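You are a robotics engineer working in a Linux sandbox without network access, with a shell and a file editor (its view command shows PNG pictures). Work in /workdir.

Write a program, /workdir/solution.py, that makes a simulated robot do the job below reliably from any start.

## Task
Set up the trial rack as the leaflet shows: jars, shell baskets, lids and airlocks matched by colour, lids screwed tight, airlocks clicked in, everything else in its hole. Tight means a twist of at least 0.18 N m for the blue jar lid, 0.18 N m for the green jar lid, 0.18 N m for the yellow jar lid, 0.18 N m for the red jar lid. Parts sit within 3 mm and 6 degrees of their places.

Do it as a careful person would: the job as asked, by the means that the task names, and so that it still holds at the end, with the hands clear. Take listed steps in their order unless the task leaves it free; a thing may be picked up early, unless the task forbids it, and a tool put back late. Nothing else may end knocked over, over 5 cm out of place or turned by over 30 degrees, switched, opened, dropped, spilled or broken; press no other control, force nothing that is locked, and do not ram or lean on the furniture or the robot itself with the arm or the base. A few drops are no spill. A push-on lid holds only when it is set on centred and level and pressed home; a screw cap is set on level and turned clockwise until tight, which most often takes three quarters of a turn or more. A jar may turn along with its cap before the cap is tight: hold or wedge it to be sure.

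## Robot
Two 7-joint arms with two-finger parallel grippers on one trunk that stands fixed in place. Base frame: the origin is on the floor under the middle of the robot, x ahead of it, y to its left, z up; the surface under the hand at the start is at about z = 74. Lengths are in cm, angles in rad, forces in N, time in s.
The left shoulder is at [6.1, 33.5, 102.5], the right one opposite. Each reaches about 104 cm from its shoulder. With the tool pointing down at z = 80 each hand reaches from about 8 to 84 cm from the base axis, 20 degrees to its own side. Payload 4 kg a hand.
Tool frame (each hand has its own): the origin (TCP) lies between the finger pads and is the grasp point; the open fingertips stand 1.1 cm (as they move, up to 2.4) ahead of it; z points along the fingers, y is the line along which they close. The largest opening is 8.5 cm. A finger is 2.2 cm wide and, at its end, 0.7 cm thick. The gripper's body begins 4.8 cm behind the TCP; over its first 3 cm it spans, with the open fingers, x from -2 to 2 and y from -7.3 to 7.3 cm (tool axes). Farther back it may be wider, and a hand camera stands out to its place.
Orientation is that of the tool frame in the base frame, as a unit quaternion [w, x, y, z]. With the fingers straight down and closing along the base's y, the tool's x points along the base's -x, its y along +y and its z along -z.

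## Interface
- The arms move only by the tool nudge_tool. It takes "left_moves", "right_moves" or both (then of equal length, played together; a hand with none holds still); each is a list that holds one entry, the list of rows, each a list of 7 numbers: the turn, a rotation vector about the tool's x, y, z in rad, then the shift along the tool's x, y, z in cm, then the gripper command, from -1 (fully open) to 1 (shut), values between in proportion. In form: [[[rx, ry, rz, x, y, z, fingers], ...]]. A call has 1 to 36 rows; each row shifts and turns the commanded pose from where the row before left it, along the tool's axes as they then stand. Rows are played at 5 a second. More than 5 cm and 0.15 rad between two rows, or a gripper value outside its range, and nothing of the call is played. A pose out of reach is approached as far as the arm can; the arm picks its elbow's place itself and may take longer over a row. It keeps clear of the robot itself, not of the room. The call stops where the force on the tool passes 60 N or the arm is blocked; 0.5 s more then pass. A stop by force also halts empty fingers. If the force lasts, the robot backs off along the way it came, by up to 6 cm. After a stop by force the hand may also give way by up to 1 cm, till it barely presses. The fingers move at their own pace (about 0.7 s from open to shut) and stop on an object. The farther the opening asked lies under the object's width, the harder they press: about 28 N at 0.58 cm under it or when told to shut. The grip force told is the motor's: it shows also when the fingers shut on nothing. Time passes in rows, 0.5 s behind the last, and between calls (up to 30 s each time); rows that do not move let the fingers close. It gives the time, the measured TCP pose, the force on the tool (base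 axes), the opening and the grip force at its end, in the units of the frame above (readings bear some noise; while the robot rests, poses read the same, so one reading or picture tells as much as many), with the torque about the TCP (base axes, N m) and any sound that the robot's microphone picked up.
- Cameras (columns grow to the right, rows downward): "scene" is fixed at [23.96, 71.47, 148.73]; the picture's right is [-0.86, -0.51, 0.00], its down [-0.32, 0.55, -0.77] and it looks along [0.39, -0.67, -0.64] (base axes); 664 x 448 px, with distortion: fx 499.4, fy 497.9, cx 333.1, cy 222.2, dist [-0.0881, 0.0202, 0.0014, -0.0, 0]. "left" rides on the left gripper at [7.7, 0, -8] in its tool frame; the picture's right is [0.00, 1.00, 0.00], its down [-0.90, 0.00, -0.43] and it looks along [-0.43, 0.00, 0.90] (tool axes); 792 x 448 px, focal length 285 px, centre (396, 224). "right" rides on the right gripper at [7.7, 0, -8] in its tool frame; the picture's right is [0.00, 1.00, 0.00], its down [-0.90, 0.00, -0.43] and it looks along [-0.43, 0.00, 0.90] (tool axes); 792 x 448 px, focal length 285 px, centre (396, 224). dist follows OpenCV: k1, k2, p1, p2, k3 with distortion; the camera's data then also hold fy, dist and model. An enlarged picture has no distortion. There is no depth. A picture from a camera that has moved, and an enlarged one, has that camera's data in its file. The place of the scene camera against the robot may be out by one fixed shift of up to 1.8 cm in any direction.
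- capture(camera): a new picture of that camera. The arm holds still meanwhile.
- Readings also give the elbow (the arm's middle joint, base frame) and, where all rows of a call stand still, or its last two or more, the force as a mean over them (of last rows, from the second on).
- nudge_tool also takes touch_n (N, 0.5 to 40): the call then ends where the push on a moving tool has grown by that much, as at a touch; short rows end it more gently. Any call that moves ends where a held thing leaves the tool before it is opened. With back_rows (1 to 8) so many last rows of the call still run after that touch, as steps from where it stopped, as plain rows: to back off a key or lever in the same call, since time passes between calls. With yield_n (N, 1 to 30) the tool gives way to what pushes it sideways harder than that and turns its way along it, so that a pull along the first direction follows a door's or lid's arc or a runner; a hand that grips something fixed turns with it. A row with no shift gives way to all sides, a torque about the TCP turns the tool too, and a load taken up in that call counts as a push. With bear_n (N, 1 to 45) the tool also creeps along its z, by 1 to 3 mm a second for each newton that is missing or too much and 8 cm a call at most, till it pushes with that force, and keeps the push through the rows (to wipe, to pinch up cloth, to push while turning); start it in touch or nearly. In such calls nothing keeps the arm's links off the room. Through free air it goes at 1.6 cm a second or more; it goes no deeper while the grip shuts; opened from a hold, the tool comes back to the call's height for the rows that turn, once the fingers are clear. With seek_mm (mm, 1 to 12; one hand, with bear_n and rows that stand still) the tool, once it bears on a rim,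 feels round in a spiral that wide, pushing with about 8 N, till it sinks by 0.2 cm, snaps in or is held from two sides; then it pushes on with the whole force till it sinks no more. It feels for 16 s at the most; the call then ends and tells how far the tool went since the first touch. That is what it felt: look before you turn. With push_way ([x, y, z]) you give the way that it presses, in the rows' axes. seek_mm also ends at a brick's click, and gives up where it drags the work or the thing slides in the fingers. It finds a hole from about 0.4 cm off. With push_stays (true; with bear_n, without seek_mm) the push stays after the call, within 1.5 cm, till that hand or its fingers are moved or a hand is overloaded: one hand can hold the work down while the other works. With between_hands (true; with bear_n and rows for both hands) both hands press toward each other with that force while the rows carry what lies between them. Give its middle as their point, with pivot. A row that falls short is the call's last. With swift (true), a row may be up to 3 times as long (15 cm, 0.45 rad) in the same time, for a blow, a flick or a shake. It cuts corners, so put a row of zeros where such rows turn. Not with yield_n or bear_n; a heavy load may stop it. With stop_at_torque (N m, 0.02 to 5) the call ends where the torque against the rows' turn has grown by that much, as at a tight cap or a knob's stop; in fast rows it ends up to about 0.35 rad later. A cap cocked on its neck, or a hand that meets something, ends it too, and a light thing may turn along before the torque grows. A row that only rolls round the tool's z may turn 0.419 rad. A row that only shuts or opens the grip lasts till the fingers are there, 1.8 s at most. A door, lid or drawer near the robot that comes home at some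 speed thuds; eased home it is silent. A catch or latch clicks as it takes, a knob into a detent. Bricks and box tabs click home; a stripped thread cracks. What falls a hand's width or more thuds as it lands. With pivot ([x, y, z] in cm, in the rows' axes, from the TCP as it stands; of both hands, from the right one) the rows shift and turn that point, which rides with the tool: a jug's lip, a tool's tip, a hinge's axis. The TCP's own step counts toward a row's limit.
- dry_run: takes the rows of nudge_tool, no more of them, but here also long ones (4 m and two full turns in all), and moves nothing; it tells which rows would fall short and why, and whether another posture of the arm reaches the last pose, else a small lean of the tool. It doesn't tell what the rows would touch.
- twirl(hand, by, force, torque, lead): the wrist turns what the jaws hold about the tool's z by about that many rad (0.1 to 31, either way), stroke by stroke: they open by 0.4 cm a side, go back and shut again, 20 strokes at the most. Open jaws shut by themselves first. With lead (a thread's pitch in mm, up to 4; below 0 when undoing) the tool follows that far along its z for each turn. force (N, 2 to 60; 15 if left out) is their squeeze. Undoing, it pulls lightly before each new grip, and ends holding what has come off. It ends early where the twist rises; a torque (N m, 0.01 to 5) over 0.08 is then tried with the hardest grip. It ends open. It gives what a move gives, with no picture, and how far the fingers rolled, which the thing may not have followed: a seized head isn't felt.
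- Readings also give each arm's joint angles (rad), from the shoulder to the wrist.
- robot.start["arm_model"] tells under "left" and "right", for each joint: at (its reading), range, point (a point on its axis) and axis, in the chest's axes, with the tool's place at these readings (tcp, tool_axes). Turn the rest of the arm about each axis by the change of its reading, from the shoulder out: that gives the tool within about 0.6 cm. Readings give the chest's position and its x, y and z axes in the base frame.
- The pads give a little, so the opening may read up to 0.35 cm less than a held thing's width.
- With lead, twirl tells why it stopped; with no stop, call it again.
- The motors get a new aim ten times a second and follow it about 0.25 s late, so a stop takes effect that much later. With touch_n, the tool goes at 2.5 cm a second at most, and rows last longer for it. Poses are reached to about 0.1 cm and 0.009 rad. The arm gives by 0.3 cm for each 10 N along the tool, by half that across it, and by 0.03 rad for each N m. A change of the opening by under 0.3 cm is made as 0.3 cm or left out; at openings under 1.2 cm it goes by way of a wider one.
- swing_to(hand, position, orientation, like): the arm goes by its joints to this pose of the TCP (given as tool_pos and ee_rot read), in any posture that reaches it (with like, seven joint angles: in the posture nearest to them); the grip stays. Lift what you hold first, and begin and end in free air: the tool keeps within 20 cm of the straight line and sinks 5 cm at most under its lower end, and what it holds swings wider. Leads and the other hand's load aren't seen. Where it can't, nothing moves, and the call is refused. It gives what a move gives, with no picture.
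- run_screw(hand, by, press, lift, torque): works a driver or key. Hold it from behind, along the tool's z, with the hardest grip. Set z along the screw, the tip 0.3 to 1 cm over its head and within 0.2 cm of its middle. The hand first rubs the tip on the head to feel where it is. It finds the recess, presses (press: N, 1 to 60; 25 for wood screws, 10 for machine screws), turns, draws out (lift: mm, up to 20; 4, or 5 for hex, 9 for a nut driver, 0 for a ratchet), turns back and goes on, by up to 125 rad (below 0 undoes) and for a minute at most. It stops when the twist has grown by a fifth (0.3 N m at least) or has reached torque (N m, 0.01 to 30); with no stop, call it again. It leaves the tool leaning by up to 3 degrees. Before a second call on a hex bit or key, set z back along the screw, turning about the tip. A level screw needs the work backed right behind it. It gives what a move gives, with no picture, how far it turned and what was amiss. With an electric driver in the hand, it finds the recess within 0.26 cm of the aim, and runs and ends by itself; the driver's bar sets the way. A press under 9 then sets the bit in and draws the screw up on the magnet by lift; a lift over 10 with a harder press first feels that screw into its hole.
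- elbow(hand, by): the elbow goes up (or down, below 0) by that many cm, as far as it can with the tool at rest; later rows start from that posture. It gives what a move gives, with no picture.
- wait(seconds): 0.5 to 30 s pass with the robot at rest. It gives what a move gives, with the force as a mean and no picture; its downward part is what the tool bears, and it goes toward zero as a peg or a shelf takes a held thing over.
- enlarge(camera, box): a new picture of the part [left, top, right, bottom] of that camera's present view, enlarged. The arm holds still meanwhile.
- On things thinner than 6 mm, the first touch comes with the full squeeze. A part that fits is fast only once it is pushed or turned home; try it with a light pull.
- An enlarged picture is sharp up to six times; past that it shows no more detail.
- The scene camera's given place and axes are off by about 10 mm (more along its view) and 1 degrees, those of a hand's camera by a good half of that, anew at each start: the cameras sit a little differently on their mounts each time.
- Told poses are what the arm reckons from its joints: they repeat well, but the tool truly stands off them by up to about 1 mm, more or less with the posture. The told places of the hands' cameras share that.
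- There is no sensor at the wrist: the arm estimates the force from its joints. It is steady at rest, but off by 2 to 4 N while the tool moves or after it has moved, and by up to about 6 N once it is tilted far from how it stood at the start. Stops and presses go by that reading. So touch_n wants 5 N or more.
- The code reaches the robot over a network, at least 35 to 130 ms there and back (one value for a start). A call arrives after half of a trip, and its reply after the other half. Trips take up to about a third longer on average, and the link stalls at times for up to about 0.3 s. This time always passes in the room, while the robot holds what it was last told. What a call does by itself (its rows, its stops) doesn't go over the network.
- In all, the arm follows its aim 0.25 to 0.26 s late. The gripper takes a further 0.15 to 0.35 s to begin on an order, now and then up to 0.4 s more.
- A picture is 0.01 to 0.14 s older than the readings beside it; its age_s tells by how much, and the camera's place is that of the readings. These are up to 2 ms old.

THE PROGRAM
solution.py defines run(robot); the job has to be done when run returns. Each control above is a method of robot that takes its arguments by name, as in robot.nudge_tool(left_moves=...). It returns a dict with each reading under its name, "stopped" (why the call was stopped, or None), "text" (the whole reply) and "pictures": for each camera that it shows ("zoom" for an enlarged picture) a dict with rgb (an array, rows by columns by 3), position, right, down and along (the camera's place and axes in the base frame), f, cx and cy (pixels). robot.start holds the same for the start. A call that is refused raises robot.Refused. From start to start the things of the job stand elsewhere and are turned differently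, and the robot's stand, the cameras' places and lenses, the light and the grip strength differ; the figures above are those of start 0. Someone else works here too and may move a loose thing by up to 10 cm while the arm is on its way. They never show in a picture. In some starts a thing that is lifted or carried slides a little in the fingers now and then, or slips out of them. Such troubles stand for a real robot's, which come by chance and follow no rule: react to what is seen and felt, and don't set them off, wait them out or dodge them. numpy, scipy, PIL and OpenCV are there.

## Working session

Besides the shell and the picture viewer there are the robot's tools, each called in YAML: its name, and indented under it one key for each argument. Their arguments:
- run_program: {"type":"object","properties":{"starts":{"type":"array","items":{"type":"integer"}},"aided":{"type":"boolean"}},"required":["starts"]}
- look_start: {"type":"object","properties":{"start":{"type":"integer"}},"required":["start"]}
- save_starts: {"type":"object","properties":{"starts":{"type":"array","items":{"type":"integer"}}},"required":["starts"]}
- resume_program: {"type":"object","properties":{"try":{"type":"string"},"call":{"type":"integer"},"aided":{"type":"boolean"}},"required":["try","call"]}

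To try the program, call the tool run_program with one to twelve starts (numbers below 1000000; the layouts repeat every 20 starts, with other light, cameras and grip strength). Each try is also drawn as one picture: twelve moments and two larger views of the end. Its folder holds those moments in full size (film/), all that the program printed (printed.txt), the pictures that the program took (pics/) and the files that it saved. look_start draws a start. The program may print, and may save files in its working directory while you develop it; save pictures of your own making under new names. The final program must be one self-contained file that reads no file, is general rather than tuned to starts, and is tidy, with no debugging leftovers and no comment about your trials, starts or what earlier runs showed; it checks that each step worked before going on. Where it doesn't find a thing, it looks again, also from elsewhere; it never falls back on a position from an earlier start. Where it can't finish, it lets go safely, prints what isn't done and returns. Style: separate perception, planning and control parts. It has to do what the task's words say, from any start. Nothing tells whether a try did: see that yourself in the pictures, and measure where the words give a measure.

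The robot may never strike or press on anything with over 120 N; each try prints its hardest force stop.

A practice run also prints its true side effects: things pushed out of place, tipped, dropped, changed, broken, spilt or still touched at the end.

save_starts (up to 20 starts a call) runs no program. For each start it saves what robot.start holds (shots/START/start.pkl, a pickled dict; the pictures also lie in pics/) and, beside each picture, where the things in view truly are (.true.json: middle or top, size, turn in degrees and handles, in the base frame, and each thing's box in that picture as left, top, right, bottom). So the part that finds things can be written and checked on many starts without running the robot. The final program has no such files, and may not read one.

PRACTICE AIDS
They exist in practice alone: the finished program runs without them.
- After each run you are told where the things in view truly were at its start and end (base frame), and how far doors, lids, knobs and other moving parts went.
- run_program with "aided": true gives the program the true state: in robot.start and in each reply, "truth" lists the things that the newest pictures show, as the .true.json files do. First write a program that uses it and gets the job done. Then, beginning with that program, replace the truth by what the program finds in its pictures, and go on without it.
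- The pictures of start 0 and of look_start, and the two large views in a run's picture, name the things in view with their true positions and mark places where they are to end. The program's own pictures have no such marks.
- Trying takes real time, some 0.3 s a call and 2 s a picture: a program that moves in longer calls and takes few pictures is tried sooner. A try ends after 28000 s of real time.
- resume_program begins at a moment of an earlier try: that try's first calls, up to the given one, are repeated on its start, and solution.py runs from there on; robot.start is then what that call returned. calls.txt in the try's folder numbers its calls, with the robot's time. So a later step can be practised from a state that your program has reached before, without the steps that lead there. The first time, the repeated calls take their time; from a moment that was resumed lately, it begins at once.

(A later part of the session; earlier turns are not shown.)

```bash
cd /workdir; sed -n 346,680p src/30_perception.py
```

```text
    mounts = {hand: np.eye(4) for hand in HANDS}
    weight = 1 / np.r_[spread(30, 0.001, 0.06, 1), spread(0.6, 0.012, 1.0), spread(0.6, 0.012, 1.0)] ** 2
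    for roughly in (True, True, False):
        sightings = []
        for view in views:
            place, evidence = sight_rack(rack, view, rng, roughly)
            if evidence.support > 0.65 and evidence.fitting > (120 if roughly else 40):
                sightings.append((view, inverse(view.camera) @ place, evidence))
        for _ in range(3):
            level = pose([0, 0, Rack.TOP], turn(rotvec_of(rack.pose[:3, :3]) * Z))
            wanted = [twist_between(rack.pose, level, 0 * X) * [0, 0, 1, 1, 1, 0]]
            wanted += [twist_between(mounts[hand], np.eye(4), 0 * X) for hand in HANDS]
            matrix, vector = np.diag(weight), weight * np.concatenate(wanted)
            for view, seen, evidence in sightings:
                camera, rot, first = view.told @ mounts[view.hand], view.told[:3, :3], 6 + 6 * HANDS.index(view.hand)
                link = np.eye(6, 18)
                link[:, first:first + 6] = -np.block([[rot, np.cross(rot.T, rack.middle - camera[:3, 3]).T], [0 * rot, rot]])
                matrix += link.T @ evidence.matrix @ link
                vector += link.T @ evidence.matrix @ twist_between(rack.pose, camera @ seen, 0 * X)
            twists = np.linalg.solve(matrix, vector).reshape(3, 6)
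            rack = rack.at(moved(rack.pose, twists[0], 0 * X))
            mounts = {hand: moved(mounts[hand], twist, 0 * X) for hand, twist in zip(HANDS, twists[1:])}
        for view in views:
            view.set_mount(mounts[view.hand])
    return rack.pose, mounts, min(sum(view.hand == hand for view, _, _ in sightings) for hand in HANDS)


def find_leaflet(leaflet, rack, views, rng):
    """The leaflet stands somewhere behind the rack."""
    count = 2000
    feet = apply(rack.pose, rng.uniform([8, -45, 0], [40, 45, 0], (count, 3))) + (Rack.TABLE - Rack.TOP) * Z
    poses = pose(feet, turn(rng.uniform(-0.9, 0.9, (count, 1)) * Z) @ turn(Leaflet.LEAN * Y))
    best = np.argsort(-colour_scores(leaflet, poses, views[::2]))[:30]
    place, score = climb_colours(leaflet, poses[best], views, spread(3, 0, 0, 0.12), 8, rng)
    return fit_edges(leaflet.at(place), views, [], spread(1.0, 0.02, 0.1), (8, 6, 4, 3))[0] if score > 300 else None


class Finder:
    """Looks for loose parts in a set of views, after blanking out what is accounted for."""

    def __init__(self, views, scene, rng):
        self.views, self.rack, self.leaflet, self.rng = views, scene.rack, scene.leaflet, rng
        self.unexplained, self.known = {view: view.variant() for view in views}, list(scene.fixtures)
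        corners = np.array(list(itertools.product((-4.4, 2.7), (-2.9, 2.9), (0,))))
        for view in self.unexplained.values():
            view.blank_wide_patches([YELLOW], 150)
            view.blank_wide_patches([WHITE], 45)
            if self.leaflet.pose is not None:
                view.blank(apply(self.leaflet.pose, self.leaflet.model.borders.points), 3, only=[WHITE])
            for colour, pocket in Rack.POCKETS.items():
                view.blank(apply(self.rack.pose, pocket + corners), 2, only=[COLOUR_LABEL[colour], ROSY, ORANGE, AMBER, WHITE])
        for thing in scene.located():
            self._account_for(thing)

    def _account_for(self, thing):
        shape = thing.model
        coloured = shape.vertices[[k + step for k, paint in enumerate(shape.paints) if paint == OWN for step in (0, 1)]]
        for view in self.unexplained.values():
            view.blank(apply(thing.pose, coloured.reshape(-1, 3)), 2, only=np.flatnonzero(LIKELIHOOD[thing.own] > 0))
            view.blank(apply(thing.pose, shape.skin), 1, only=[PALE, WHITE])
        self.known.append(thing)

    def _views_at(self, point):
        return [self.unexplained[view] for view in nearest_views(self.views, point)]

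    def _votes(self, label, pixels):
        """For each point of a grid, how much the views agree that it shows this colour."""
        hits = misses = 0
        for view, at in zip(self.unexplained.values(), pixels):
            patches = cv2.morphologyEx((LIKELIHOOD[label] > 0.4)[view.labels].astype(np.uint8), cv2.MORPH_OPEN, np.ones((2, 2)))
            seen = view.variant(np.where(cv2.dilate(patches, np.ones((9, 9))), label, view.labels)).label_at(at)
            hits, misses = hits + (seen == label), misses + (seen == WOOD)
        return ndimage.gaussian_filter(np.where(hits >= min(2, len(self.views)), hits / (hits + 1.5 * misses + 1), 0), 0.7)

    def _guesses(self, thing, spot):
        """The best poses about a spot, standing and otherwise, each with its score."""
        views, shape = self._views_at(spot), thing.model
        anchor = shape.patches[shape.patch_paints == OWN].mean(0)
        for upright, count in ((True, 200), (False, 900)):
            tilts = np.zeros(count) if upright else self.rng.choice([0.9, 1.45, 1.57, 1.57, 1.57, np.pi], count)
            rots = turn(self.rng.uniform(0, 2 * np.pi, (count, 1)) * Z) @ turn(tilts[:, None] * Y)
            anchors = anchor + self.rng.uniform(0, not upright, (count, 1)) * (shape.middle - anchor)
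            poses = pose(spot + self.rng.normal(size=(count, 3)) - np.einsum("nij,nj->ni", rots, anchors), rots)
            scatter = spread(0.9, 0 if upright else 0.3, yaw=0.4)
            place, score = climb_colours(thing, poses, views, scatter, 4, self.rng, self._settled(thing), 60)
            yield score / max(len(views), 3), thing.at(place)

    def _settled(self, thing):
        """Keeps poses out of the table, and from floating far over what lies under them."""
        def settle(poses):
            lowest = (thing.model.skin @ poses[:, 2, :3].T).min(0) + poses[:, 2, 3]
            under = Rack.floor(apply(inverse(self.rack.pose), poses[:, :3, 3]) * [0.8, 0.9, 1]) + Rack.TOP
            return shifted(poses, (np.clip(lowest, Rack.TABLE - 0.1, under + 2.0) - lowest)[:, None] * Z)
        return settle

    def _variants(self, thing, scatter, settle=None):
        """Fitted poses near the thing's own, which the colours alone can't tell apart."""
        thing = thing.at(climb_colours(thing, thing.pose[None], self._views_at(thing.middle), scatter, 4, self.rng, settle, 80)[0])
        variants = [each for each in (thing, thing.reversed()) if each.pose[2, 2] > -0.45] if thing.kind.reversed_about else [thing]
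        return [each.at(fit_edges(each, nearest_views(self.views, thing.middle), self.known, spread(0.5, 0.15))[0]) for each in variants]

    def _judge(self, thing):
        """Support for a pose by edges and colours, and the pose itself, stood exactly on the floor if that fits as well."""
        views = nearest_views(self.views, thing.middle)
        place, evidence = locate(thing, views, self.known)
        colours = colour_scores(thing, place[None], self._views_at(thing.middle))[0] / max(len(views), 3)
        merit = colours * evidence.support * outline_strength(thing.at(place), views, self.known) ** 2
        likely = np.interp(angle_between(place[:3, 2], Z), [0, 0.02, 0.35, 0.6, 1.1, 1.35, 1.9, np.pi], [1.15, 1, 1, 0.6, 0.6, 1, 1, 0.85])
        return merit * likely * (evidence.support > 0.68 and merit > 0.45), right_way_round(thing.at(place), views, self.known, 1.0)

    def _identify(self, things, spot):
        guesses = sorted((guess for thing in things for guess in self._guesses(thing, spot)), key=lambda guess: -guess[0])
        verdicts = [self._judge(variant) for score, guess in guesses[:3] if score > max(0.8, 0.65 * guesses[0][0])
                    for variant in self._variants(guess, spread(0.3, 0.1), self._settled(guess))]
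        merit, thing = max(verdicts, key=lambda verdict: verdict[0], default=(0, None))
        return thing if merit > 0 else None

    def confirm(self, thing, places):
        """The thing's fitted pose, if it is at or near one of these places."""
        guesses = [thing.at(place) for place in places]
        guesses += [variant for guess in guesses for variant in self._variants(guess, spread(0.8, 0.12))]
        merit, thing = max(map(self._judge, guesses), key=lambda verdict: verdict[0], default=(0, None))
        if merit > 0:
            self._account_for(thing)
            return thing.pose
        return None

    def search(self, things, low, high):
        """Gives poses for those of the things that are found between two corners."""
        grid = np.stack(np.meshgrid(*(np.arange(a, b, 0.9) for a, b in zip(low, high)), indexing="ij"), -1)
        pixels = [view.project(grid.astype(np.float32)).astype(np.float32) for view in self.views]
        room = grid[..., 2] > Rack.TABLE
        if self.leaflet.pose is not None:
            room &= self.leaflet.model.distance(apply(inverse(self.leaflet.pose), grid)) > 1.8
        found = {}
        for label in sorted({thing.own for thing in things}):
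            wanted, untried, misses = [thing for thing in things if thing.own == label], room.copy(), 0
            lately = [np.linalg.norm((grid - thing.last_pose[:3, 3])[..., :2], axis=-1) < 14 for thing in wanted
                      if thing.last_pose is not None]
            while wanted and misses < 5 + 5 * len(lately):
                votes = self._votes(label, pixels) * untried
                if votes.max() < 0.15:
                    break
                spot = grid[np.unravel_index((votes * (1 + np.any(lately, axis=0))).argmax(), votes.shape)]
                untried &= np.linalg.norm(grid - spot, axis=-1) > 2.5
                thing = self._identify(wanted, spot)
                if thing:
                    found[thing.name] = thing.pose
                    wanted = [other for other in wanted if other.name != thing.name]
                    self._account_for(thing)
                misses += not thing
        return found


def nearest_views(views, point, count=6):
    return sorted((view for view in views if view.shows(point)), key=lambda view: np.linalg.norm(view.eye - point))[:count]


def outline_strength(thing, views, blockers):
    """How strongly the pictures show all of a thing's edges, the faint ones of glass too."""
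    strengths = [np.zeros(20)]
    for view in views:
        edges = visible_edges(thing, view, blockers, glass=True)
        if len(edges.points):
            _, offsets, trust, _ = trace_edges(edges, view, 2)
            strengths.append(np.where(np.abs(offsets) < 1.0, trust, 0))
    return np.concatenate(strengths).mean()


def glass_contrast(thing, views, blockers):
    """How much bluer the pictures are just inside the edges of a thing's glass than just outside of them."""
    steps = [np.zeros(5)]
    for view in views:
        edges = visible_edges(thing, view, blockers, glass=True)
        edges = edges.only(edges.paints == GLASS)
        across = picture_normals(edges, view) * view.focal / np.linalg.norm(thing.middle - view.eye)
        inner, outer = (view.rgb[view.index(view.project(edges.points) + offset * across)] + 4.0 for offset in (-0.3, 0.1))
        steps.append(np.log(inner[:, 2] / inner[:, 0] * outer[:, 0] / outer[:, 2]).clip(0, 0.3))
    return np.concatenate(steps).mean()


def right_way_round(thing, views, blockers, margin):
    """Only its glass tells which end of a fallen jar is which; it is reversed if that fits better by the margin."""
    fallen = thing.kind is JAR and thing.pose[2, 2] < 0.8
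    if fallen and glass_contrast(thing.reversed(), views, blockers) > margin * glass_contrast(thing, views, blockers):
        return thing.reversed()
    return thing


def locate(thing, views, blockers):
    """Fits a thing's edges; where it proves to stand on the board or the table, it is set exactly so."""
    place, evidence = fit_edges(thing, views, blockers, spread(0.4, 0.12), (3, 2))
    for floor in (Rack.BOARD, Rack.TABLE):
        if place[2, 2] > np.cos(0.2) and abs(place[2, 3] - floor) < 0.45:
            level = moved(place, np.r_[0, 0, 0, swing(place[:3, 2], Z)], 1.6 * thing.model.middle)
            level[2, 3] = floor
            level, level_evidence = fit_edges(thing.at(level), views, blockers, spread(0.3, 0.0005, 0.04, 0.15), (3, 2, 2))
            if level_evidence.support > evidence.support - 0.07:
                return level, level_evidence
    return place, evidence


def fit_held(thing, tool, views, blockers, rng):
    """A held part's pose and the support for it. It may have slid or swivelled between the pads, and sit a little askew."""
    slip, play, back = np.array([1, 0, 1, 0, 0.25, 0]), np.array([0, 0.03, 0, thing.kind.askew, 0, thing.kind.askew]), inverse(tool)
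    thing, views = thing.at(back @ thing.pose), [view.variant(frame=back) for view in views]
    blockers, pivot = [other.at(back @ other.pose) for other in blockers], inverse(thing.pose)[2, 3] * Z
    link = np.block([[np.eye(3), np.cross(np.eye(3), thing.middle - apply(thing.pose, [pivot])[0]).T], [np.zeros((3, 3)), np.eye(3)]])
    doubt = link * (0.12 * slip + 0.5 * play + spread(0.05, 0.004)) ** 2 @ link.T
    coloured, _ = climb_colours(thing, moved(thing.pose, rng.normal(size=(500, 6)) * 0.9 * slip, pivot), views, 0.4 * slip, 5, rng)
    fits = [fit_edges(thing, views, blockers, doubt, (6, 4, 3, 2))]
    for guess in (thing.pose, coloured):
        tries = moved(guess, rng.normal(size=(4000, 6)) * (0.4 * slip + play) * rng.uniform(0.3, 1.2, (4000, 1)), pivot)
        outlined, _ = climb(outline_scorer(thing.at(guess), views, blockers), tries, pivot, 0.2 * slip + 1.5 * play, 4, rng, None, 500)
        fits.append(fit_edges(thing.at(outlined), views, blockers, doubt, (3, 2, 2)))

    def merit(place):
        seen, ends = [edge_evidence(thing.at(place), view, blockers, 2) for view in views], [0 * Z, thing.model.height * Z]
        return (outline_scorer(thing.at(place), views, blockers)(place[None])[0]
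                + np.mean([np.log((each.fitting + 5) / (each.expected + 8)) for each in seen])
                - 0.16 * np.linalg.norm(apply(place, ends) - apply(thing.pose, ends), axis=1).max())

    place, evidence = max(fits, key=lambda fit: merit(fit[0]))
    return tool @ place, evidence.support


class Scene:
    """What is known of the things on the table. A part without a pose is not found yet, lost or in a hand."""

    def __init__(self, rng):
        self.rng = rng
        self.rack, self.leaflet, self.fixtures = Thing("rack", Rack()), Thing("leaflet", Leaflet()), []
        self.handled, self.fastened = set(), set()         # the latter: lids that are tight, airlocks that have clicked
        self.parts = [Thing(f"{colour} {kind.name}", kind.shape, COLOUR_LABEL[colour], kind, colour)
                      for kind in (JAR, BASKET, LID, AIRLOCK) for colour in COLOURS]
        self.parts += [Thing(kind.name, kind.shape, own, kind)
                       for kind, own in ((FUNNEL, PINK), (BOTTLE, AMBER), (MARKER, WHITE), (CUP, ORANGE))]

    def set_rack(self, place):
        self.rack.pose = place
        self.fixtures = [Thing("fixture", shape, pose=place @ pose([*at, Rack.BOARD - Rack.TOP])) for at, shape in Rack.FIXTURES]

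    def located(self):
        return [part for part in self.parts if part.pose is not None]

    def solids(self, but=None):
        return self.fixtures + [part for part in self.located() if but is None or part.name != but.name]

    def below(self, part):
        """The part that has to be in its place before this one, if any."""
        return next((other for other in self.parts if other.kind is STANDS_ON.get(part.kind) and other.colour == part.colour), None)

    def seat(self, part):
        """The pose in which a part belongs. Where it goes on another part, it follows that one's play in the pocket."""
        hole = Rack.POCKETS[part.colour] if part.colour else Rack.HOLES[part.kind]
        seat, below = self.rack.pose @ pose(hole + part.kind.seat * Z), self.below(part)
        if below and self.is_seated(below):
            seat[:2, 3] = (seat[:2, 3] + 2 * below.middle[:2]) / 3
        return seat

    def height_over_seat(self, part):
        """For a part that stands upright in line with its seat; otherwise infinite."""
        if part.pose is None:
            return np.inf
        local = inverse(self.seat(part)) @ part.pose
        in_line = np.linalg.norm(apply(local, [part.model.middle])[0, :2]) < 0.3 and angle_between(local[:3, 2], Z) < 0.09
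        return local[2, 3] if in_line else np.inf

    def is_seated(self, part):
        return -0.9 < self.height_over_seat(part) < 0.22

    def is_engaged(self, part):
        """Whether a part has gone into or onto what takes it, be it all the way or not."""
        return -0.9 < self.height_over_seat(part) < part.kind.entry - part.kind.seat - 0.15

    def is_done(self, part):
        return part in self.fastened and self.is_engaged(part) if part.kind in (LID, AIRLOCK) else self.is_seated(part)

    def is_covered(self, part):
        return any(self.below(other) is part and self.is_engaged(other) for other in self.parts)

    def refit(self, part, views, doubt):
        """Makes a part's pose fit fresh views, if they show enough; it loses its pose if they don't bear it out."""
        others = self.solids(part)
        if sum(len(visible_edges(part, view, others).points) for view in views) < 12:
            return True
        tries = moved(part.pose, self.rng.normal(size=(1500, 6)) * 1.5 * doubt, part.model.middle)
        outlined, _ = climb(outline_scorer(part, views, others), tries, part.model.middle, 0.7 * doubt, 3, self.rng, None, 300)
        for guess, reaches in ((part.pose, (8, 5, 3, 2, 2)), (outlined, (3, 2, 2))):
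            place, evidence = fit_edges(part.at(guess), views, others, doubt, reaches)
            share = colour_share(part.at(place), views, others)
            if evidence.support > max(0.52, 1.15 - share) or (evidence.support > 0.6 and evidence.fitting > 100):
                part.pose = right_way_round(part.at(place), views, others, 1.25).pose
                return True
        part.lose()
        return False

    def revise(self, views, parts):
        """Holds the parts' poses against fresh views. Those that are not there lose their pose, and are returned."""
        lost = []
        for part in parts:
            seen_in, others = nearest_views(views, part.middle), self.solids(part)
            place, evidence = fit_edges(part, seen_in, others, spread(0.25, 0.01, 0.1, 0.03), (5, 3, 2))
            share = colour_share(part, seen_in, others)
            if (evidence.expected > 30 and evidence.support < 0.5 and share < 0.7) or (share < 0.3 and evidence.fitting < 50):
                lost.append(part)
            elif len(seen_in) > 2 and evidence.support > 0.75 and np.linalg.norm(part.at(place).middle - part.middle) > 0.3:
                part.pose = locate(part.at(place), seen_in, others)[0]
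        for part in lost:
            part.lose()
        return lost

    def is_complete(self):
        return all(thing.pose is not None for thing in (self.leaflet, *self.parts))

    def update(self, views):
        """Checks what is known against views of the whole table, and searches them for the rest."""
        if self.leaflet.pose is None:
            self.leaflet.pose = find_leaflet(self.leaflet, self.rack, views, self.rng)
        self.revise(views, [part for part in self.located() if not self.is_covered(part)])
        missing = [part for part in self.parts if part.pose is None]
        if not missing:
            return
        finder, centre = Finder(views, self, self.rng), self.rack.pose[:3, 3]
        for part in missing:
            usual = [self.seat(part)] * (part in self.handled) + [self.rack.pose @ pose(Rack.MARKER_STAND)] * (part.kind is MARKER)
            part.pose = finder.confirm(part, usual + [part.last_pose] * (part.last_pose is not None))
        found = finder.search([part for part in missing if part.pose is None], centre + [-30, -68, -4.3], centre + [28, 68, 8])
        for part in missing:
            part.pose = found.get(part.name, part.pose)
            if part.kind is MARKER and part.pose is not None and part.pose[0, 0] < 0:
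                part.pose = spun(part.pose, [np.pi])[0]
```

```bash
cd /workdir; ls runs | tail -14; ls runs/021_start81; cat tools/dev.py; cat tools/gaps.py; cat tools/build.py
```

```text
019_start74
020_start74
021_start69
021_start74
021_start80
021_start81
021_start82
021_start83
021_start84
021_start88
021_start92
021_start93
021_start96
021_start98
calls.txt
cases.pkl
dev.txt
film
film.png
pics
printed.txt
solution.py
state_106.pkl
state_123.pkl
state_140.pkl
state_157.pkl
state_176.pkl
state_195.pkl
state_205.pkl
state_222.pkl
state_234.pkl
state_253.pkl
state_265.pkl
state_282.pkl
state_294.pkl
state_332.pkl
state_353.pkl
state_36.pkl
state_372.pkl
state_391.pkl
state_412.pkl
state_425.pkl
state_455.pkl
state_478.pkl
state_495.pkl
state_53.pkl
state_70.pkl
state_87.pkl
# ---- development logging (never part of the final program)
import pickle as _pickle, time as _time
np.set_printoptions(precision=2,suppress=True,linewidth=200)
_G=globals(); _S={'t':0,'n':0,'pics':0,'truth':{}}
_TN={'funnel':'small pink funnel','bottle':'small vinegar bottle','marker':'batch marker','cup':'dosing cup'}
def _tname(p): return _TN.get(p.name) or f"{p.colour} "+{'jar':'trial jar','basket':'shell basket','lid':'jar lid','airlock':'airlock'}[p.kind.name]
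_f=open('dev.txt','w')
def _p(*a):
    print(f"[{_S['n']} {_S['t']:.0f}s]",*a,file=_f,flush=True)
def _tr(p):
    t=_S['truth'].get(_tname(p))
    return f" truth{np.array(t['centre'])} tilt{t['tilt']} yaw{t['yaw']}" if t else ''
def _desc(p):
    return f"{p.name} "+('None' if p.pose is None else f"{p.middle} tilt{np.degrees(angle_between(p.pose[:3,2],Z)):.1f} yaw{np.degrees(rotvec_of(p.pose[:3,:3])[2]):.0f}")+_tr(p)
class _Robot:
    def __init__(s,r): s._r=r; s.start=r.start; s.Refused=r.Refused
    def __getattr__(s,name):
        def call(**kw):
            r=getattr(s._r,name)(**kw); _S['n']+=1; _S['t']=r.get('time_s',_S['t'])
            if 'truth' in r: _S['truth']={t['name']:t for t in r['truth']}
            for p in r.get('pictures',{}).values(): p['index']=_S['pics']; _S['pics']+=1
            extra=[l for l in r['text'].split('\n') if l and not l.startswith(('left_','right_','chest','time_s','left joints','right joints'))]
            opts={k:v for k,v in kw.items() if not k.endswith('_moves') and k not in('like','orientation','position','push_way')}
            if name not in('capture','enlarge') and (extra or set(opts)-{'touch_n','hand'}):
                h=kw.get('hand') or ('left' if 'left_moves' in kw else 'right')
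                _p('  call',name,h,opts,r[h+'_tool_pos'],'F',r[h+'_ft_force'],'T',r[h+'_torque'],'o',r[h+'_opening'],['touch' if 'force on the tool changed' in e else e[:150] for e in extra])
            return r
        return call
def _wrap(owner,name,after=None,before=None):
    fn=owner[name] if isinstance(owner,dict) else getattr(owner,name)
    def w(*a,**k):
        pre=before(*a,**k) if before else None
        t=_time.process_time()
        try: r=fn(*a,**k)
        except Mishap as m:
            if not getattr(m,'told',0): _p('MISHAP',m); m.told=1
            raise
        _S['dt']=_time.process_time()-t
        if after: after(r,pre,*a,**k)
        return r
    if isinstance(owner,dict): owner[name]=w
    else: setattr(owner,name,w)
def _dump(tag,obj): _pickle.dump(obj,open(f"{tag}_{_S['n']}.pkl",'wb'))
def _state(sc): return dict(rack=sc.rack.pose,leaflet=sc.leaflet.pose,parts={p.name:p.pose for p in sc.parts},handled=[p.name for p in sc.handled])
_wrap(_G,'anchored',lambda r,pre,view,rack,b:_p('  anchor',view.hand,'none' if r is view else (twist_between(rack.pose,r.camera@inverse(view.camera)@rack.pose,0*X)*[1,1,1,57,57,57])))
_wrap(_G,'fit_held',lambda r,pre,th,tool,views,b,rng:_p('  held',len(views),'sup %.2f'%r[1],'in tool',twist_between(inverse(tool)@th.pose,inverse(tool)@r[0],th.model.middle)*[1,1,1,57,57,57],_desc(th.at(r[0]))))
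_wrap(_G,'calibrate',lambda r,pre,*a:_p('calibrate',r[0][:3,3],r[2],{h:twist_between(np.eye(4),m,0*X)*[1,1,1,57,57,57] for h,m in r[1].items()}))
def _refit_pre(sc,part,views,doubt): return part.pose
def _refit(r,pre,sc,part,views,doubt):
    place,ev=fit_edges(part.at(pre if part.pose is None else part.pose),views,sc.solids(part),doubt,(8,5,3,2,2) if part.pose is None else (2,))
    _p('  refit',len(views),'sup %.2f n%d share %.2f'%(ev.support,ev.expected,colour_share(part.at(place),views,sc.solids(part))),twist_between(pre,place,part.model.middle)*[1,1,1,57,57,57],_desc(part),'over %.2f'%sc.height_over_seat(part))
_wrap(Scene,'refit',_refit,_refit_pre)
_wrap(Scene,'revise',lambda r,pre,*a:r and _p('  LOST',[p.name+_tr(p) for p in r]))
_wrap(Scene,'update',lambda r,pre,sc,views:_p('update %.0fs'%_S['dt'],len(views),'missing',[p.name for p in sc.parts if p.pose is None],'found',[_desc(p) for p in sc.parts if p.pose is not None and p.name in pre and (len(pre)<20 or p.pose[2,2]<.999)]),lambda sc,views:[p.name for p in sc.parts if p.pose is None])
_wrap(Planner,'next_move',lambda r,pre,pl,parts:_p('MOVE %.1fs'%_S['dt'],r and (_desc(r.part),r.pick.hand,'cost %.1f tilt %.0f'%(r.pick.cost,np.degrees(np.arccos(np.clip(-r.pick.grasp[2,2],-1,1)))),r.pick.grip.height,r.pick.opening,'seat' if r.berth.lead_in else f'REST {r.berth.pose[:3,3]} {r.berth.pose[:3,2]}')))
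_wrap(Handler,'_touch',lambda r,pre,h,goal:_p('  touch gap %.2f'%r))
_wrap(Handler,'_bear',lambda r,pre,h,goal,f,**k:_p('  bear',f,k,'gap %.2f'%r))
_wrap(Handler,'take',lambda r,pre,h,part,pick:_p('  took',h.body.openings[h.hand]))
_wrap(Handler,'screw_down',lambda r,pre,h,lid,s:_p('SCREWED',lid.name,s.upright,lid in h.scene.fastened))
_wrap(Handler,'press_home',before=lambda h,part,pick:_p('PRESS',part.name))
_wrap(Lookout,'post',lambda r,pre,*a:r or _p('  NO WATCHER'))
_wrap(View,'__init__',lambda r,pre,v,shot,balance,*a:v.__dict__.update(pic_no=shot.picture['index'],balance=balance))
_cases=[]
def _case(kind,views,**kw):
    _cases.append(dict(kind=kind,n=_S['n'],views=[(v.pic_no,v.hand,v.balance,v.camera,v.tool,v.hulls.astype('f4')) for v in views],state=_state(_S['job'].scene),truth=_S['truth'],**kw))
_wrap(_G,'fit_held',before=lambda th,tool,views,b,rng:_case('held',views,part=th.name,pose=th.pose,tool=tool))
_wrap(Scene,'refit',before=lambda sc,part,views,doubt:_case('refit',views,part=part.name,doubt=doubt))
_wrap(Scene,'update',before=lambda sc,views:_case('update',views))
_wrap(Job,'__init__',lambda r,pre,job,robot:_S.update(job=job))
def _checkpoint(job,parts):
    _dump('state',dict(_state(job.scene),fastened=[p.name for p in job.scene.fastened],mounts=job.lookout.mounts,balances=job.lookout.balances,attempts={p.name:n for p,n in job.attempts.items()},arm_model=job.body.robot.start['arm_model']))
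    _pickle.dump(_cases,open('cases.pkl','wb'))
_wrap(Job,'advance',before=_checkpoint)
def _restore(robot,file):
    st=_pickle.load(open(file,'rb')); robot.start=dict(robot.start)
    robot.start['arm_model']=st.get('arm_model') or _pickle.load(open('/workdir/shots/0/start.pkl','rb'))['arm_model']
    job=Job(robot); sc=job.scene; sc.set_rack(st['rack']); sc.leaflet.pose=st['leaflet']
    for p in sc.parts:
        p.pose=st['parts'][p.name]
        if p.name in st['handled']: sc.handled.add(p)
        if p.name in st.get('fastened',st.get('tight')): sc.fastened.add(p)
    job.lookout.mounts,job.lookout.balances=st['mounts'],st['balances']; job.body.asked={h:1.4 for h in HANDS}
    return job
_run=run
def run(robot):
    try:
        if robot.start['time_s']>1: resumed(_Robot(robot))
        else: _run(_Robot(robot))
    finally:
        _p('END cpu %.0f'%_time.process_time()); _pickle.dump(_cases,open('cases.pkl','wb'))
import sys,re,glob,collections
T=collections.defaultdict(list)
for d in sys.argv[1:]:
  for f in sorted(glob.glob(f'/workdir/runs/{d}*/dev.txt')):
    kind=None
    for l in open(f):
        m=re.search(r"MOVE .*?\('(?:\w+ )?(jar|basket|lid|airlock|funnel|bottle|marker|cup) ",l)
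        if m: kind=m.group(1) if "'seat'" in l else 'rest'; T[kind].append([f.split('start')[1].split('/')[0]+':'])
        m=re.search(r'touch gap (\S+)',l)
        if m and kind: T[kind][-1].append(m.group(1))
        m=re.search(r'  bear (\S+) (\{.*\}) gap (\S+)',l)
        if m and kind: T[kind][-1].append(('S' if 'seek' in m.group(2) else 'b'+m.group(1).split('.')[0]+'>')+m.group(3))
        if 'snap' in l and kind: T[kind][-1].append('SNAP')
for k,v in T.items(): print(k,' | '.join(' '.join(x) for x in v))
#!/usr/bin/env python3
"""build.py [extra files...]: concatenates src/*.py (+ extras) into solution.py and lib.py"""
import glob,sys,os
os.chdir('/workdir')
body=''.join(open(f).read() for f in sorted(glob.glob('src/[0-9]*.py')))
open('tools/lib.py','w').write(body)
open('solution.py','w').write(body.rstrip('\n')+'\n'+''.join('\n\n'+open(f).read() for f in sys.argv[1:]))
```

```bash
cd /workdir; for s in 69 74 80 81 82 83 84 88 92 93 96 98; do echo "== $s"; grep -E "MISHAP|LOST|END|NO WATCHER|PRESS|REST" runs/021_start$s/dev.txt | cut -c1-220; done; python3 tools/gaps.py 021 | cut -c1-1500
```

```text
== 69
[468 1295s] END cpu 91
== 74
[394 1133s] MISHAP the blue airlock is not where it was
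[592 1532s] END cpu 112
== 80
[511 1324s] END cpu 94
== 81
[300 931s] MISHAP the right hand did not get through (stopped in row 10 (right hand): the held thing left the tool; the commanded pose is now the measured one)
[418 1191s]   NO WATCHER
[425 1204s] MISHAP there is no way to take up the bottle
[538 1470s] END cpu 218
== 82
[146 358s] MISHAP the red basket is not where it was
[509 1375s] END cpu 104
== 83
[351 1076s] MOVE 43.1s ('blue airlock [ 76.45 -42.94  75.44] tilt88.8 yaw10 truth[ 76.3 -42.9  75.4] tilt88 yaw-87.0', 'right', 'cost 4.7 tilt 105', 5.2, 4.6, 'REST [ 47.03 -28.88  76.36] [-0. -1.  0.]')
[488 1400s] END cpu 147
== 84
[159 380s] MISHAP the right hand did not get through (stopped in row 5 (right hand): the held thing left the tool; the commanded pose is now the measured one)
[464 1280s] MISHAP the right hand did not get through (stopped in row 11 (right hand): the held thing left the tool; the commanded pose is now the measured one)
[582 1515s] END cpu 118
== 88
[40 116s] MISHAP the blue jar is not where it was
[389 1138s] MOVE 30.2s ('green airlock [68.48 44.67 75.34] tilt89.6 yaw3 truth[68.4 44.7 75.4] tilt88 yaw-88.0', 'left', 'cost 8.1 tilt 105', 3.2, 4.4, 'REST [47.99 40.84 76.39] [0. 1. 0.]')
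[530 1470s] END cpu 133
== 92
[391 1141s] MISHAP there is no way to set the bottle down
[515 1400s] END cpu 116
== 93
[57 158s] MISHAP the green jar is not where it was
[111 271s] MISHAP the left hand did not get through (stopped in row 5 (left hand): the held thing left the tool; the commanded pose is now the measured one)
[466 1262s] MOVE 31.8s ('green airlock [71.07 49.05 75.23] tilt89.7 yaw4 truth[70.9 48.8 75.4] tilt88 yaw-90.0', 'left', 'cost 4.4 tilt 90', 5.2, 4.6, 'REST [47.95 38.   76.4 ] [0. 1. 0.]')
[487 1343s]   NO WATCHER
[559 1493s] MOVE 40.5s ('cup [68.72 21.03 75.8 ] tilt90.4 yaw4 truth[68.8 20.9 75.7] tilt90 yaw85.0', 'left', 'cost 3.9 tilt 90', 3.8, 5.0, 'REST [47.95 36.82 76.62] [0. 1. 0.]')
[621 1646s] END cpu 197
== 96
[76 197s] MISHAP the red jar is not where it was
[126 298s] MOVE 18.9s ('blue jar [ 65.87 -33.37  76.65] tilt89.6 yaw-4 truth[ 66.  -33.3  76.5] tilt90 yaw-5.0', 'right', 'cost 3.3 tilt 75', 4.7, 6.6, 'REST [53.   21.98 77.46] [-0. -1.  0.]')
[131 330s] MISHAP there is no way to set the blue jar down
[164 395s] MOVE 25.0s ('blue jar [ 65.9  -33.35  76.61] tilt89.7 yaw-4 truth[ 66.  -33.3  76.5] tilt90 yaw-5.0', 'right', 'cost 4.6 tilt 90', 4.7, 6.6, 'REST [55.83 20.81 77.46] [-0.71 -0.71  0.  ]')
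[572 1536s] END cpu 163
== 98
[78 211s] MISHAP the red jar is not where it was
[553 1470s] END cpu 118
jar 69: 0.01 | 69: 0.03 | 69: 0.01 | 69: 0.06 | 74: 0.03 | 74: -0.03 | 74: 0.00 | 74: 0.03 | 80: -0.03 | 80: 0.03 | 80: 0.09 | 80: 0.14 | 81: 0.04 | 81: 0.03 | 81: -0.00 | 81: 0.03 | 82: -0.03 | 82: 0.06 | 82: 0.10 | 82: 0.08 | 83: 0.01 | 83: 0.00 | 83: 0.07 | 83: 0.01 | 84: 0.05 | 84: 0.04 | 84: 0.06 | 84: 0.08 | 88: | 88: 0.08 | 88: 0.03 | 88: 0.05 | 88: 0.08 | 92: 0.01 | 92: 0.09 | 92: 0.11 | 92: 0.05 | 93: 0.03 | 93: | 93: 0.07 | 93: | 93: 0.00 | 93: 0.08 | 96: 0.05 | 96: -0.01 | 96: | 96: 0.02 | 96: -0.05 | 98: 0.09 | 98: 0.10 | 98: | 98: 0.06 | 98: 0.06
basket 69: -0.00 | 69: -0.00 | 69: 0.00 | 69: -0.03 | 74: 0.01 | 74: 0.03 | 74: -0.02 | 74: -0.04 | 80: 0.01 | 80: 0.01 | 80: 0.01 | 80: 0.12 | 81: 0.10 | 81: 0.01 | 81: 0.03 | 81: 0.10 | 82: 0.01 | 82: 0.03 | 82: | 82: 0.07 | 82: 0.61 b14>0.57 | 83: 0.05 | 83: -0.02 | 83: 0.02 | 83: 0.06 | 84: -0.00 | 84: | 84: 0.02 | 84: 0.05 | 84: 0.02 | 88: -0.04 | 88: -0.02 | 88: -0.02 | 88: 0.05 | 92: 0.05 | 92: 0.02 | 92: 0.08 | 92: 0.03 | 93: 0.06 | 93: -0.03 | 93: -0.01 | 93: 0.07 | 96: -0.06 | 96: -0.04 | 96: 0.03 | 96: 0.11 | 98: 0.08 | 98: 0.03 | 98: 0.02 | 98: 0.02
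lid 69: -0.03 | 69: -0.07 | 69: -0.04 | 69: -0.08 | 74: -0.06 | 74: -0.04 | 74: -0.08 | 74: -0.08 | 80: -0.12 | 80: -0.09 | 80: -0.02 | 80: -0.05 | 81: 0.29 b14>-0.07 | 81: -0.07 | 81: 0.29 b14>-0.05 | 81: -0.07 | 82: -0.08 | 82: -0.08 | 82: -0.08 | 82: -0.11 | 83: 0.33 b14>-0.11 | 83: -0.10 | 83: -0.07 | 83: -0.14 | 84: -0.04 | 84: -0.08 | 84: -0.08 | 84: -0.12 | 88: 0.35 b14>-0.15 | 88: -0.06 | 88: -0.14 | 88: -0.09 | 92: -0.03 | 92: -0.12 | 92: -0.08 | 92: -0.08 | 93: -0.12 | 93: -0.08 | 93: -0.06 | 93: -0.03 | 96: -0.08 | 96: -0.03 | 96: -0.11 | 96: -0.10 | 98: -0.02 | 98: -0.06 | 98: 0.27 b14>-0.06 | 98: 0.04
airlock 69: 0.15 SNAP b25>-0.04 | 69: 0.06 SNAP b25>-0.08 | 69: 0.07 SNAP b25>-0.04 | 69: 0.07 SNAP b25>-0.06 | 74: 0.10 SNAP b25>-0.04 | 74: 0.08 SNAP b25>-0.08 | 74: 0.78 0.76 0.85 0.88 0.81 0.84 0.79 0.82 0.93 1.05 0.73 S0.09 SNAP b25>-0.03 | 74: | 74: 1.53 0.06 SNAP b25>-0.08 | 80: 0.11 SNAP b25>-0.03 | 80: 0.03 SNAP b25>-0.09 | 80: 0.03 SNAP b25>-0.13 | 80: 0.76 0.70 0.76 0.78 0.91 0.73 0.82 0.70 0.91 0.91 0.09 SNAP b25>-0.07 | 81: | 81: 0.11 SNAP b25>-0.04 | 81: 0.10 SNAP b25>-0.06 | 81: 0.05 SNAP b25>-0.09 | 81: -0.00 SNAP b25>-0.12 | 82: 0.14 SNAP b25>0.03 | 82: 0.05 SNAP b25>-0.09 | 82: 0.10 SNAP b25>-0.04 | 82: 0.11 SNAP b25>-0.04 | 83: 0.15 SNAP b25>-0.01 | 83: 0.08 SNAP b25>-0.08 | 83: 0.07 SNAP b25>-0.12 | 83: 0.09 SNAP b25>-0.04 | 84: 0.72 0.11 SNAP b25>-0.05 | 84: 0.02 SNAP b25>-0.19 | 84: 0.13 SNAP b25>-0.05 | 84: 0.00 SNAP b25>-0.14 | 88: 0.11 SNAP b25>-0.04 | 88: -0.01 SNAP b25>-0.20 | 88: 0.18 SNAP b25>0.02 | 88: 0.04 SNAP b25>-0.09 | 92: 0.11 SNAP b25>-0.02 | 92: -0.01 SNAP b25>-0.18 | 92: 0.10 SNAP b25>-0.08 | 92: -0.02 SNAP b25>-0.23 | 93: 0.83 0.83 0.73 0.14 SNAP b25>-0.15 | 93: 0.69 0.06 SNAP b25>-0.13 | 93: 0.97 0.96 0.99 0.84 1.01 0.83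 0.98 0.97 1.00 0.12 SNAP b25>-0.16 | 93: 0.20 SNAP b25>0.02 | 96: 0.08 SNAP b25>-0.05 | 96: 0.00 SNAP b25>-0.13 | 96: 0.08 SNAP b25>-0.03 | 96: 0.79 0.09 SNAP b25>-0.04 | 98: 0.10 SNAP b25>-0.06 | 98: 0.14 SNAP b25>-0.02 | 98: 0.00 SNAP b25>-0.12 | 98: 0.04 SNAP b25>-0.08
funnel 69: 0.00 | 74: -0.01 | 80: -0.04 | 81: -0.07 | 82: -0.03 | 83: -0.00 | 84: -0.02 | 88: -0.04 | 92: -0.06 | 93: 1.95 -0.02 | 96: -0.01 | 98: 0.05
bottle 69: 0.02 | 74: 0.02 | 80: -0.03 | 81: 0.01 | 82: -0.01 | 83: 0.00 | 84: | 84: -0.02 | 88: 0.00 | 92: -0.03 | 92: -0.02 | 93: 0.03 | 96: -0.00 | 98: -0.03
marker 69: 0.02 | 74: 2.23 2.23 2.23 2.23 2.24 2.22 2.19 2.23 2.23 2.24 2.20 S0.01 | 80: 2.24 0.04 | 81: 0.03 | 82: 0.00 | 83: 0.03 | 84: 2.17 -0.02 | 88: 1.14 0.01 | 92: -0.00 | 93: 0.05 | 96: 2.26 0.05 | 98: 2.25 2.26 2.23 0.05
cup 69: 0.04 | 74: -0.01 | 80: 0.00 | 81: 0.03 | 82: 0.03 | 83: -0.02 | 84: -0.02 | 88: 0.05 | 92: 0.02 | 93: 0.04 | 96: 0.04 | 98: 0.02
rest 83: -0.07 | 88: 0.01 | 93: -0.02 | 93: -0.05 | 96: | 96: 0.11
```

View /workdir/runs/021_start81/film.png

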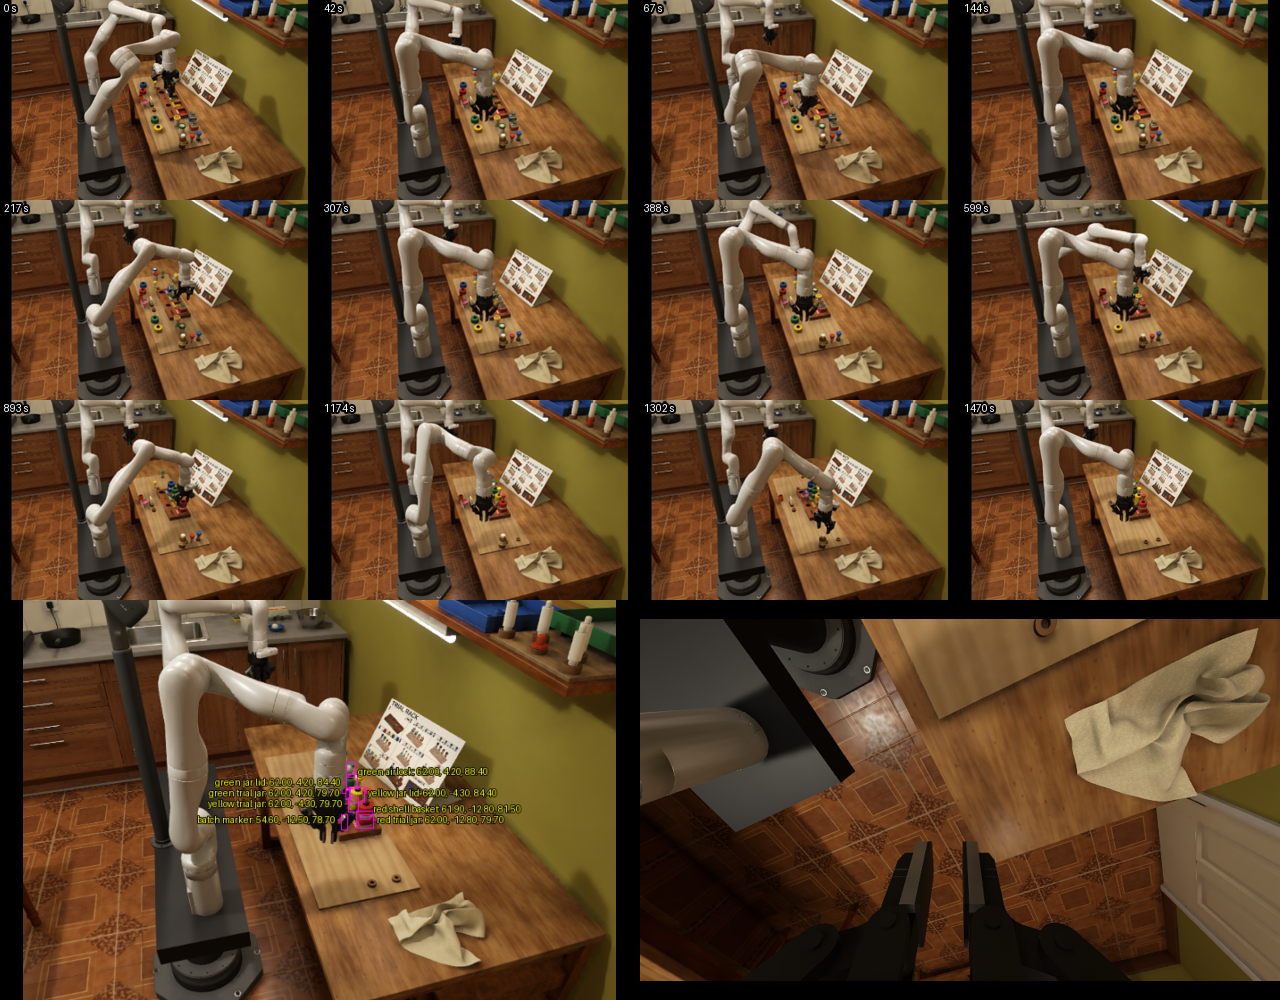

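```bash
cd /workdir; grep -n -E "MOVE|MISHAP|WATCHER|update" runs/021_start81/dev.txt | tail -14 | cut -c1-260; echo; awk -F'[][ ]' '$2>=380 && $2<=440' runs/021_start92/dev.txt | cut -c1-260; echo;  awk -F'[][ ]' '$2>=125 && $2<=170' runs/021_start96/dev.txt | cut -c1-260
```

```text
170:[332 987s] update 3s 12 missing [] found ['blue airlock [ 65.29 -22.14  76.31] tilt88.8 yaw56 truth[ 65.3 -22.2  76.3] tilt88 yaw-46.0']
171:[332 987s] MOVE 2.6s ('green airlock [62.89 39.13 78.02] tilt0.0 yaw64 truth[63. 39. 78.] tilt0 yaw-90.0', 'left', 'cost 0.0 tilt 0', 5.4, 4.6, 'seat')
185:[353 1037s] MOVE 3.5s ('yellow airlock [52.19 24.56 77.98] tilt0.0 yaw-103', 'left', 'cost 0.1 tilt 0', 5.4, 4.6, 'seat')
199:[372 1082s] MOVE 2.8s ('red airlock [ 58.27 -39.89  78.03] tilt0.0 yaw172', 'right', 'cost 0.0 tilt 0', 5.4, 4.6, 'seat')
213:[391 1122s] MOVE 3.5s ('blue airlock [ 65.29 -22.14  76.31] tilt88.8 yaw56 truth[ 65.3 -22.2  76.3] tilt88 yaw-46.0', 'right', 'cost 5.1 tilt 90', 5.2, 3.9, 'seat')
227:[412 1176s] MOVE 0.3s ('funnel [38.47  1.55 77.78] tilt0.0 yaw92 truth[38.6  1.5 77.8] tilt0 yaw-159.0', 'left', 'cost 0.0 tilt 0', 5.25, 6.8, 'seat')
230:[418 1191s]   NO WATCHER
237:[425 1204s] MOVE 104.6s None
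238:[425 1204s] MISHAP there is no way to take up the bottle
239:[455 1295s] update 1s 12 missing [] found []
240:[455 1295s] MOVE 0.3s ('bottle [ 51.56 -41.58  79.72] tilt0.0 yaw15 truth[ 51.6 -41.6  79.6] tilt0 yaw-28.0', 'right', 'cost 0.0 tilt 0', 5.2, 5.8, 'seat')
251:[478 1352s] MOVE 0.2s ('marker [43.88  4.04 77.93] tilt0.0 yaw0 truth[44.   4.  77.9] tilt0 yaw-90.0', 'left', 'cost 0.2 tilt 10', 4.8, 6.1, 'seat')
262:[495 1390s] MOVE 0.3s ('cup [37.66 10.56 77.21] tilt0.0 yaw61 truth[37.8 10.5 77.2] tilt0 yaw-122.0', 'left', 'cost 0.0 tilt 0', 3.8, 5.0, 'seat')
273:[538 1470s] update 1s 12 missing [] found []

[380 1110s]   call nudge_tool left {'touch_n': 6.0} [49.67, 14.5, 82.27] F [-1.7, -0.6, 0.2] T [0.14, -0.23, -0.08] o 5.2 ['touch']
[380 1110s]   touch gap -0.06
[384 1112s]   anchor left [ 0.02  0.02 -0.06 -0.04 -0.02 -0.  ]
[384 1112s]   anchor right [ 0.03 -0.1   0.05 -0.04  0.05  0.01]
[384 1112s]   refit 2 sup 0.93 n206 share 0.95 [ 0.03 -0.03 -0.05 -0.02  0.09  0.11] funnel [49.63 14.47 78.77] tilt0.1 yaw16 truth[49.6 14.5 78.8] tilt0 yaw-36.0 over -0.05
[386 1121s] MOVE 6.1s ('bottle [ 71.38 -17.85  76.13] tilt89.6 yaw4 truth[ 71.4 -17.8  76.1] tilt90 yaw-87.0', 'right', 'cost 6.8 tilt 90', 8.8, 3.3, 'seat')
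[388 1132s]   refit 1 sup 0.83 n241 share 0.60 [ 0.01 -0.03  0.09 -0.03  0.5   0.08] bottle [ 71.37 -17.86  76.2 ] tilt90.4 yaw5 truth[ 71.4 -17.8  76.1] tilt90 yaw-87.0 over inf
[391 1141s]   took 2.39
[391 1141s] MISHAP there is no way to set the bottle down
[394 1153s]   anchor right [ 0.03 -0.03 -0.01  0.01  0.03 -0.  ]
[394 1153s]   held 1 sup 0.67 in tool [-0.23 -0.03 -0.03  0.62 -0.06  0.69] bottle [ 57.91 -18.02  81.53] tilt0.8 yaw60 truth[ 57.9 -18.   81.5] tilt1 yaw-21.0
[396 1158s]   call nudge_tool right {'touch_n': 6.0} [57.94, -19.6, 83.92] F [-0.4, -1.7, 1.8] T [-0.1, -0.31, 0.26] o 2.37 ['touch']
[396 1158s]   touch gap -0.03
[399 1160s]   anchor right [ 0.04 -0.02  0.01 -0.02  0.01  0.02]
[399 1160s]   refit 1 sup 0.86 n66 share 0.73 [ 0.01  0.13  0.05  0.1   0.93 -0.02] bottle [ 58.   -17.89  79.71] tilt0.9 yaw60 truth[ 58.  -17.8  79.6] tilt0 yaw-22.0 over inf
[432 1219s] update 1s 12 missing [] found []
[432 1219s] MOVE 0.7s ('bottle [ 58.   -17.89  79.71] tilt0.9 yaw60 truth[ 58.  -17.8  79.6] tilt0 yaw-22.0', 'right', 'cost 0.2 tilt 10', 5.2, 5.8, 'seat')
[434 1226s]   refit 1 sup 0.91 n162 share 0.33 [ 0.    0.05  0.03  0.03 -0.32 -0.48] bottle [ 58.   -17.84  79.73] tilt0.8 yaw60 truth[ 58.  -17.8  79.6] tilt0 yaw-22.0 over inf
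[437 1234s]   took 4.21

[126 298s] MOVE 18.9s ('blue jar [ 65.87 -33.37  76.65] tilt89.6 yaw-4 truth[ 66.  -33.3  76.5] tilt90 yaw-5.0', 'right', 'cost 3.3 tilt 75', 4.7, 6.6, 'REST [53.   21.98 77.46] [-0. -1.  0.]')
[128 322s]   refit 1 sup 0.94 n60 share 0.97 [ 0.04  0.06 -0.04 -0.17  1.21 -0.15] blue jar [ 65.93 -33.32  76.62] tilt90.7 yaw-4 truth[ 66.  -33.3  76.5] tilt90 yaw-5.0 over inf
[131 330s]   took 4.99
[131 330s] MISHAP there is no way to set the blue jar down
[133 337s]   call nudge_tool right {'touch_n': 6.0} [66.83, -33.37, 77.42] F [0.7, -1.2, 1.5] T [0.43, 0.07, 0.15] o 4.99 ['touch']
[135 341s]   call nudge_tool right {} [66.66, -33.43, 97.09] F [0.9, -0.8, 0.7] T [0.2, 0.1, -0.01] o 5.93 ['right hand out of reach, approached as far as the arm can: row 11 (row 11: joint 6 at its end (1 is at the shoulder); short by 1.0 cm and 0.0 rad)']
[137 344s]   call nudge_tool right {} [66.46, -33.44, 97.79] F [1.1, -0.3, 0.1] T [0.23, 0.24, 0.09] o 5.93 ['right hand out of reach, approached as far as the arm can: row 1 (row 1: joint 6 at its end (1 is at the shoulder); short by 1.0 cm and 0.0 rad)']
[164 395s] update 6s 12 missing [] found ['blue jar [ 65.9  -33.35  76.61] tilt89.7 yaw-4 truth[ 66.  -33.3  76.5] tilt90 yaw-5.0']
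[164 395s] MOVE 25.0s ('blue jar [ 65.9  -33.35  76.61] tilt89.7 yaw-4 truth[ 66.  -33.3  76.5] tilt90 yaw-5.0', 'right', 'cost 4.6 tilt 90', 4.7, 6.6, 'REST [55.83 20.81 77.46] [-0.71 -0.71  0.  ]')
[166 430s]   refit 1 sup 0.92 n60 share 0.95 [ 0.04  0.   -0.08 -0.29  0.09 -0.42] blue jar [ 65.93 -33.34  76.54] tilt89.8 yaw-4 truth[ 66.  -33.3  76.5] tilt90 yaw-5.0 over inf
[169 438s]   took 4.99
```

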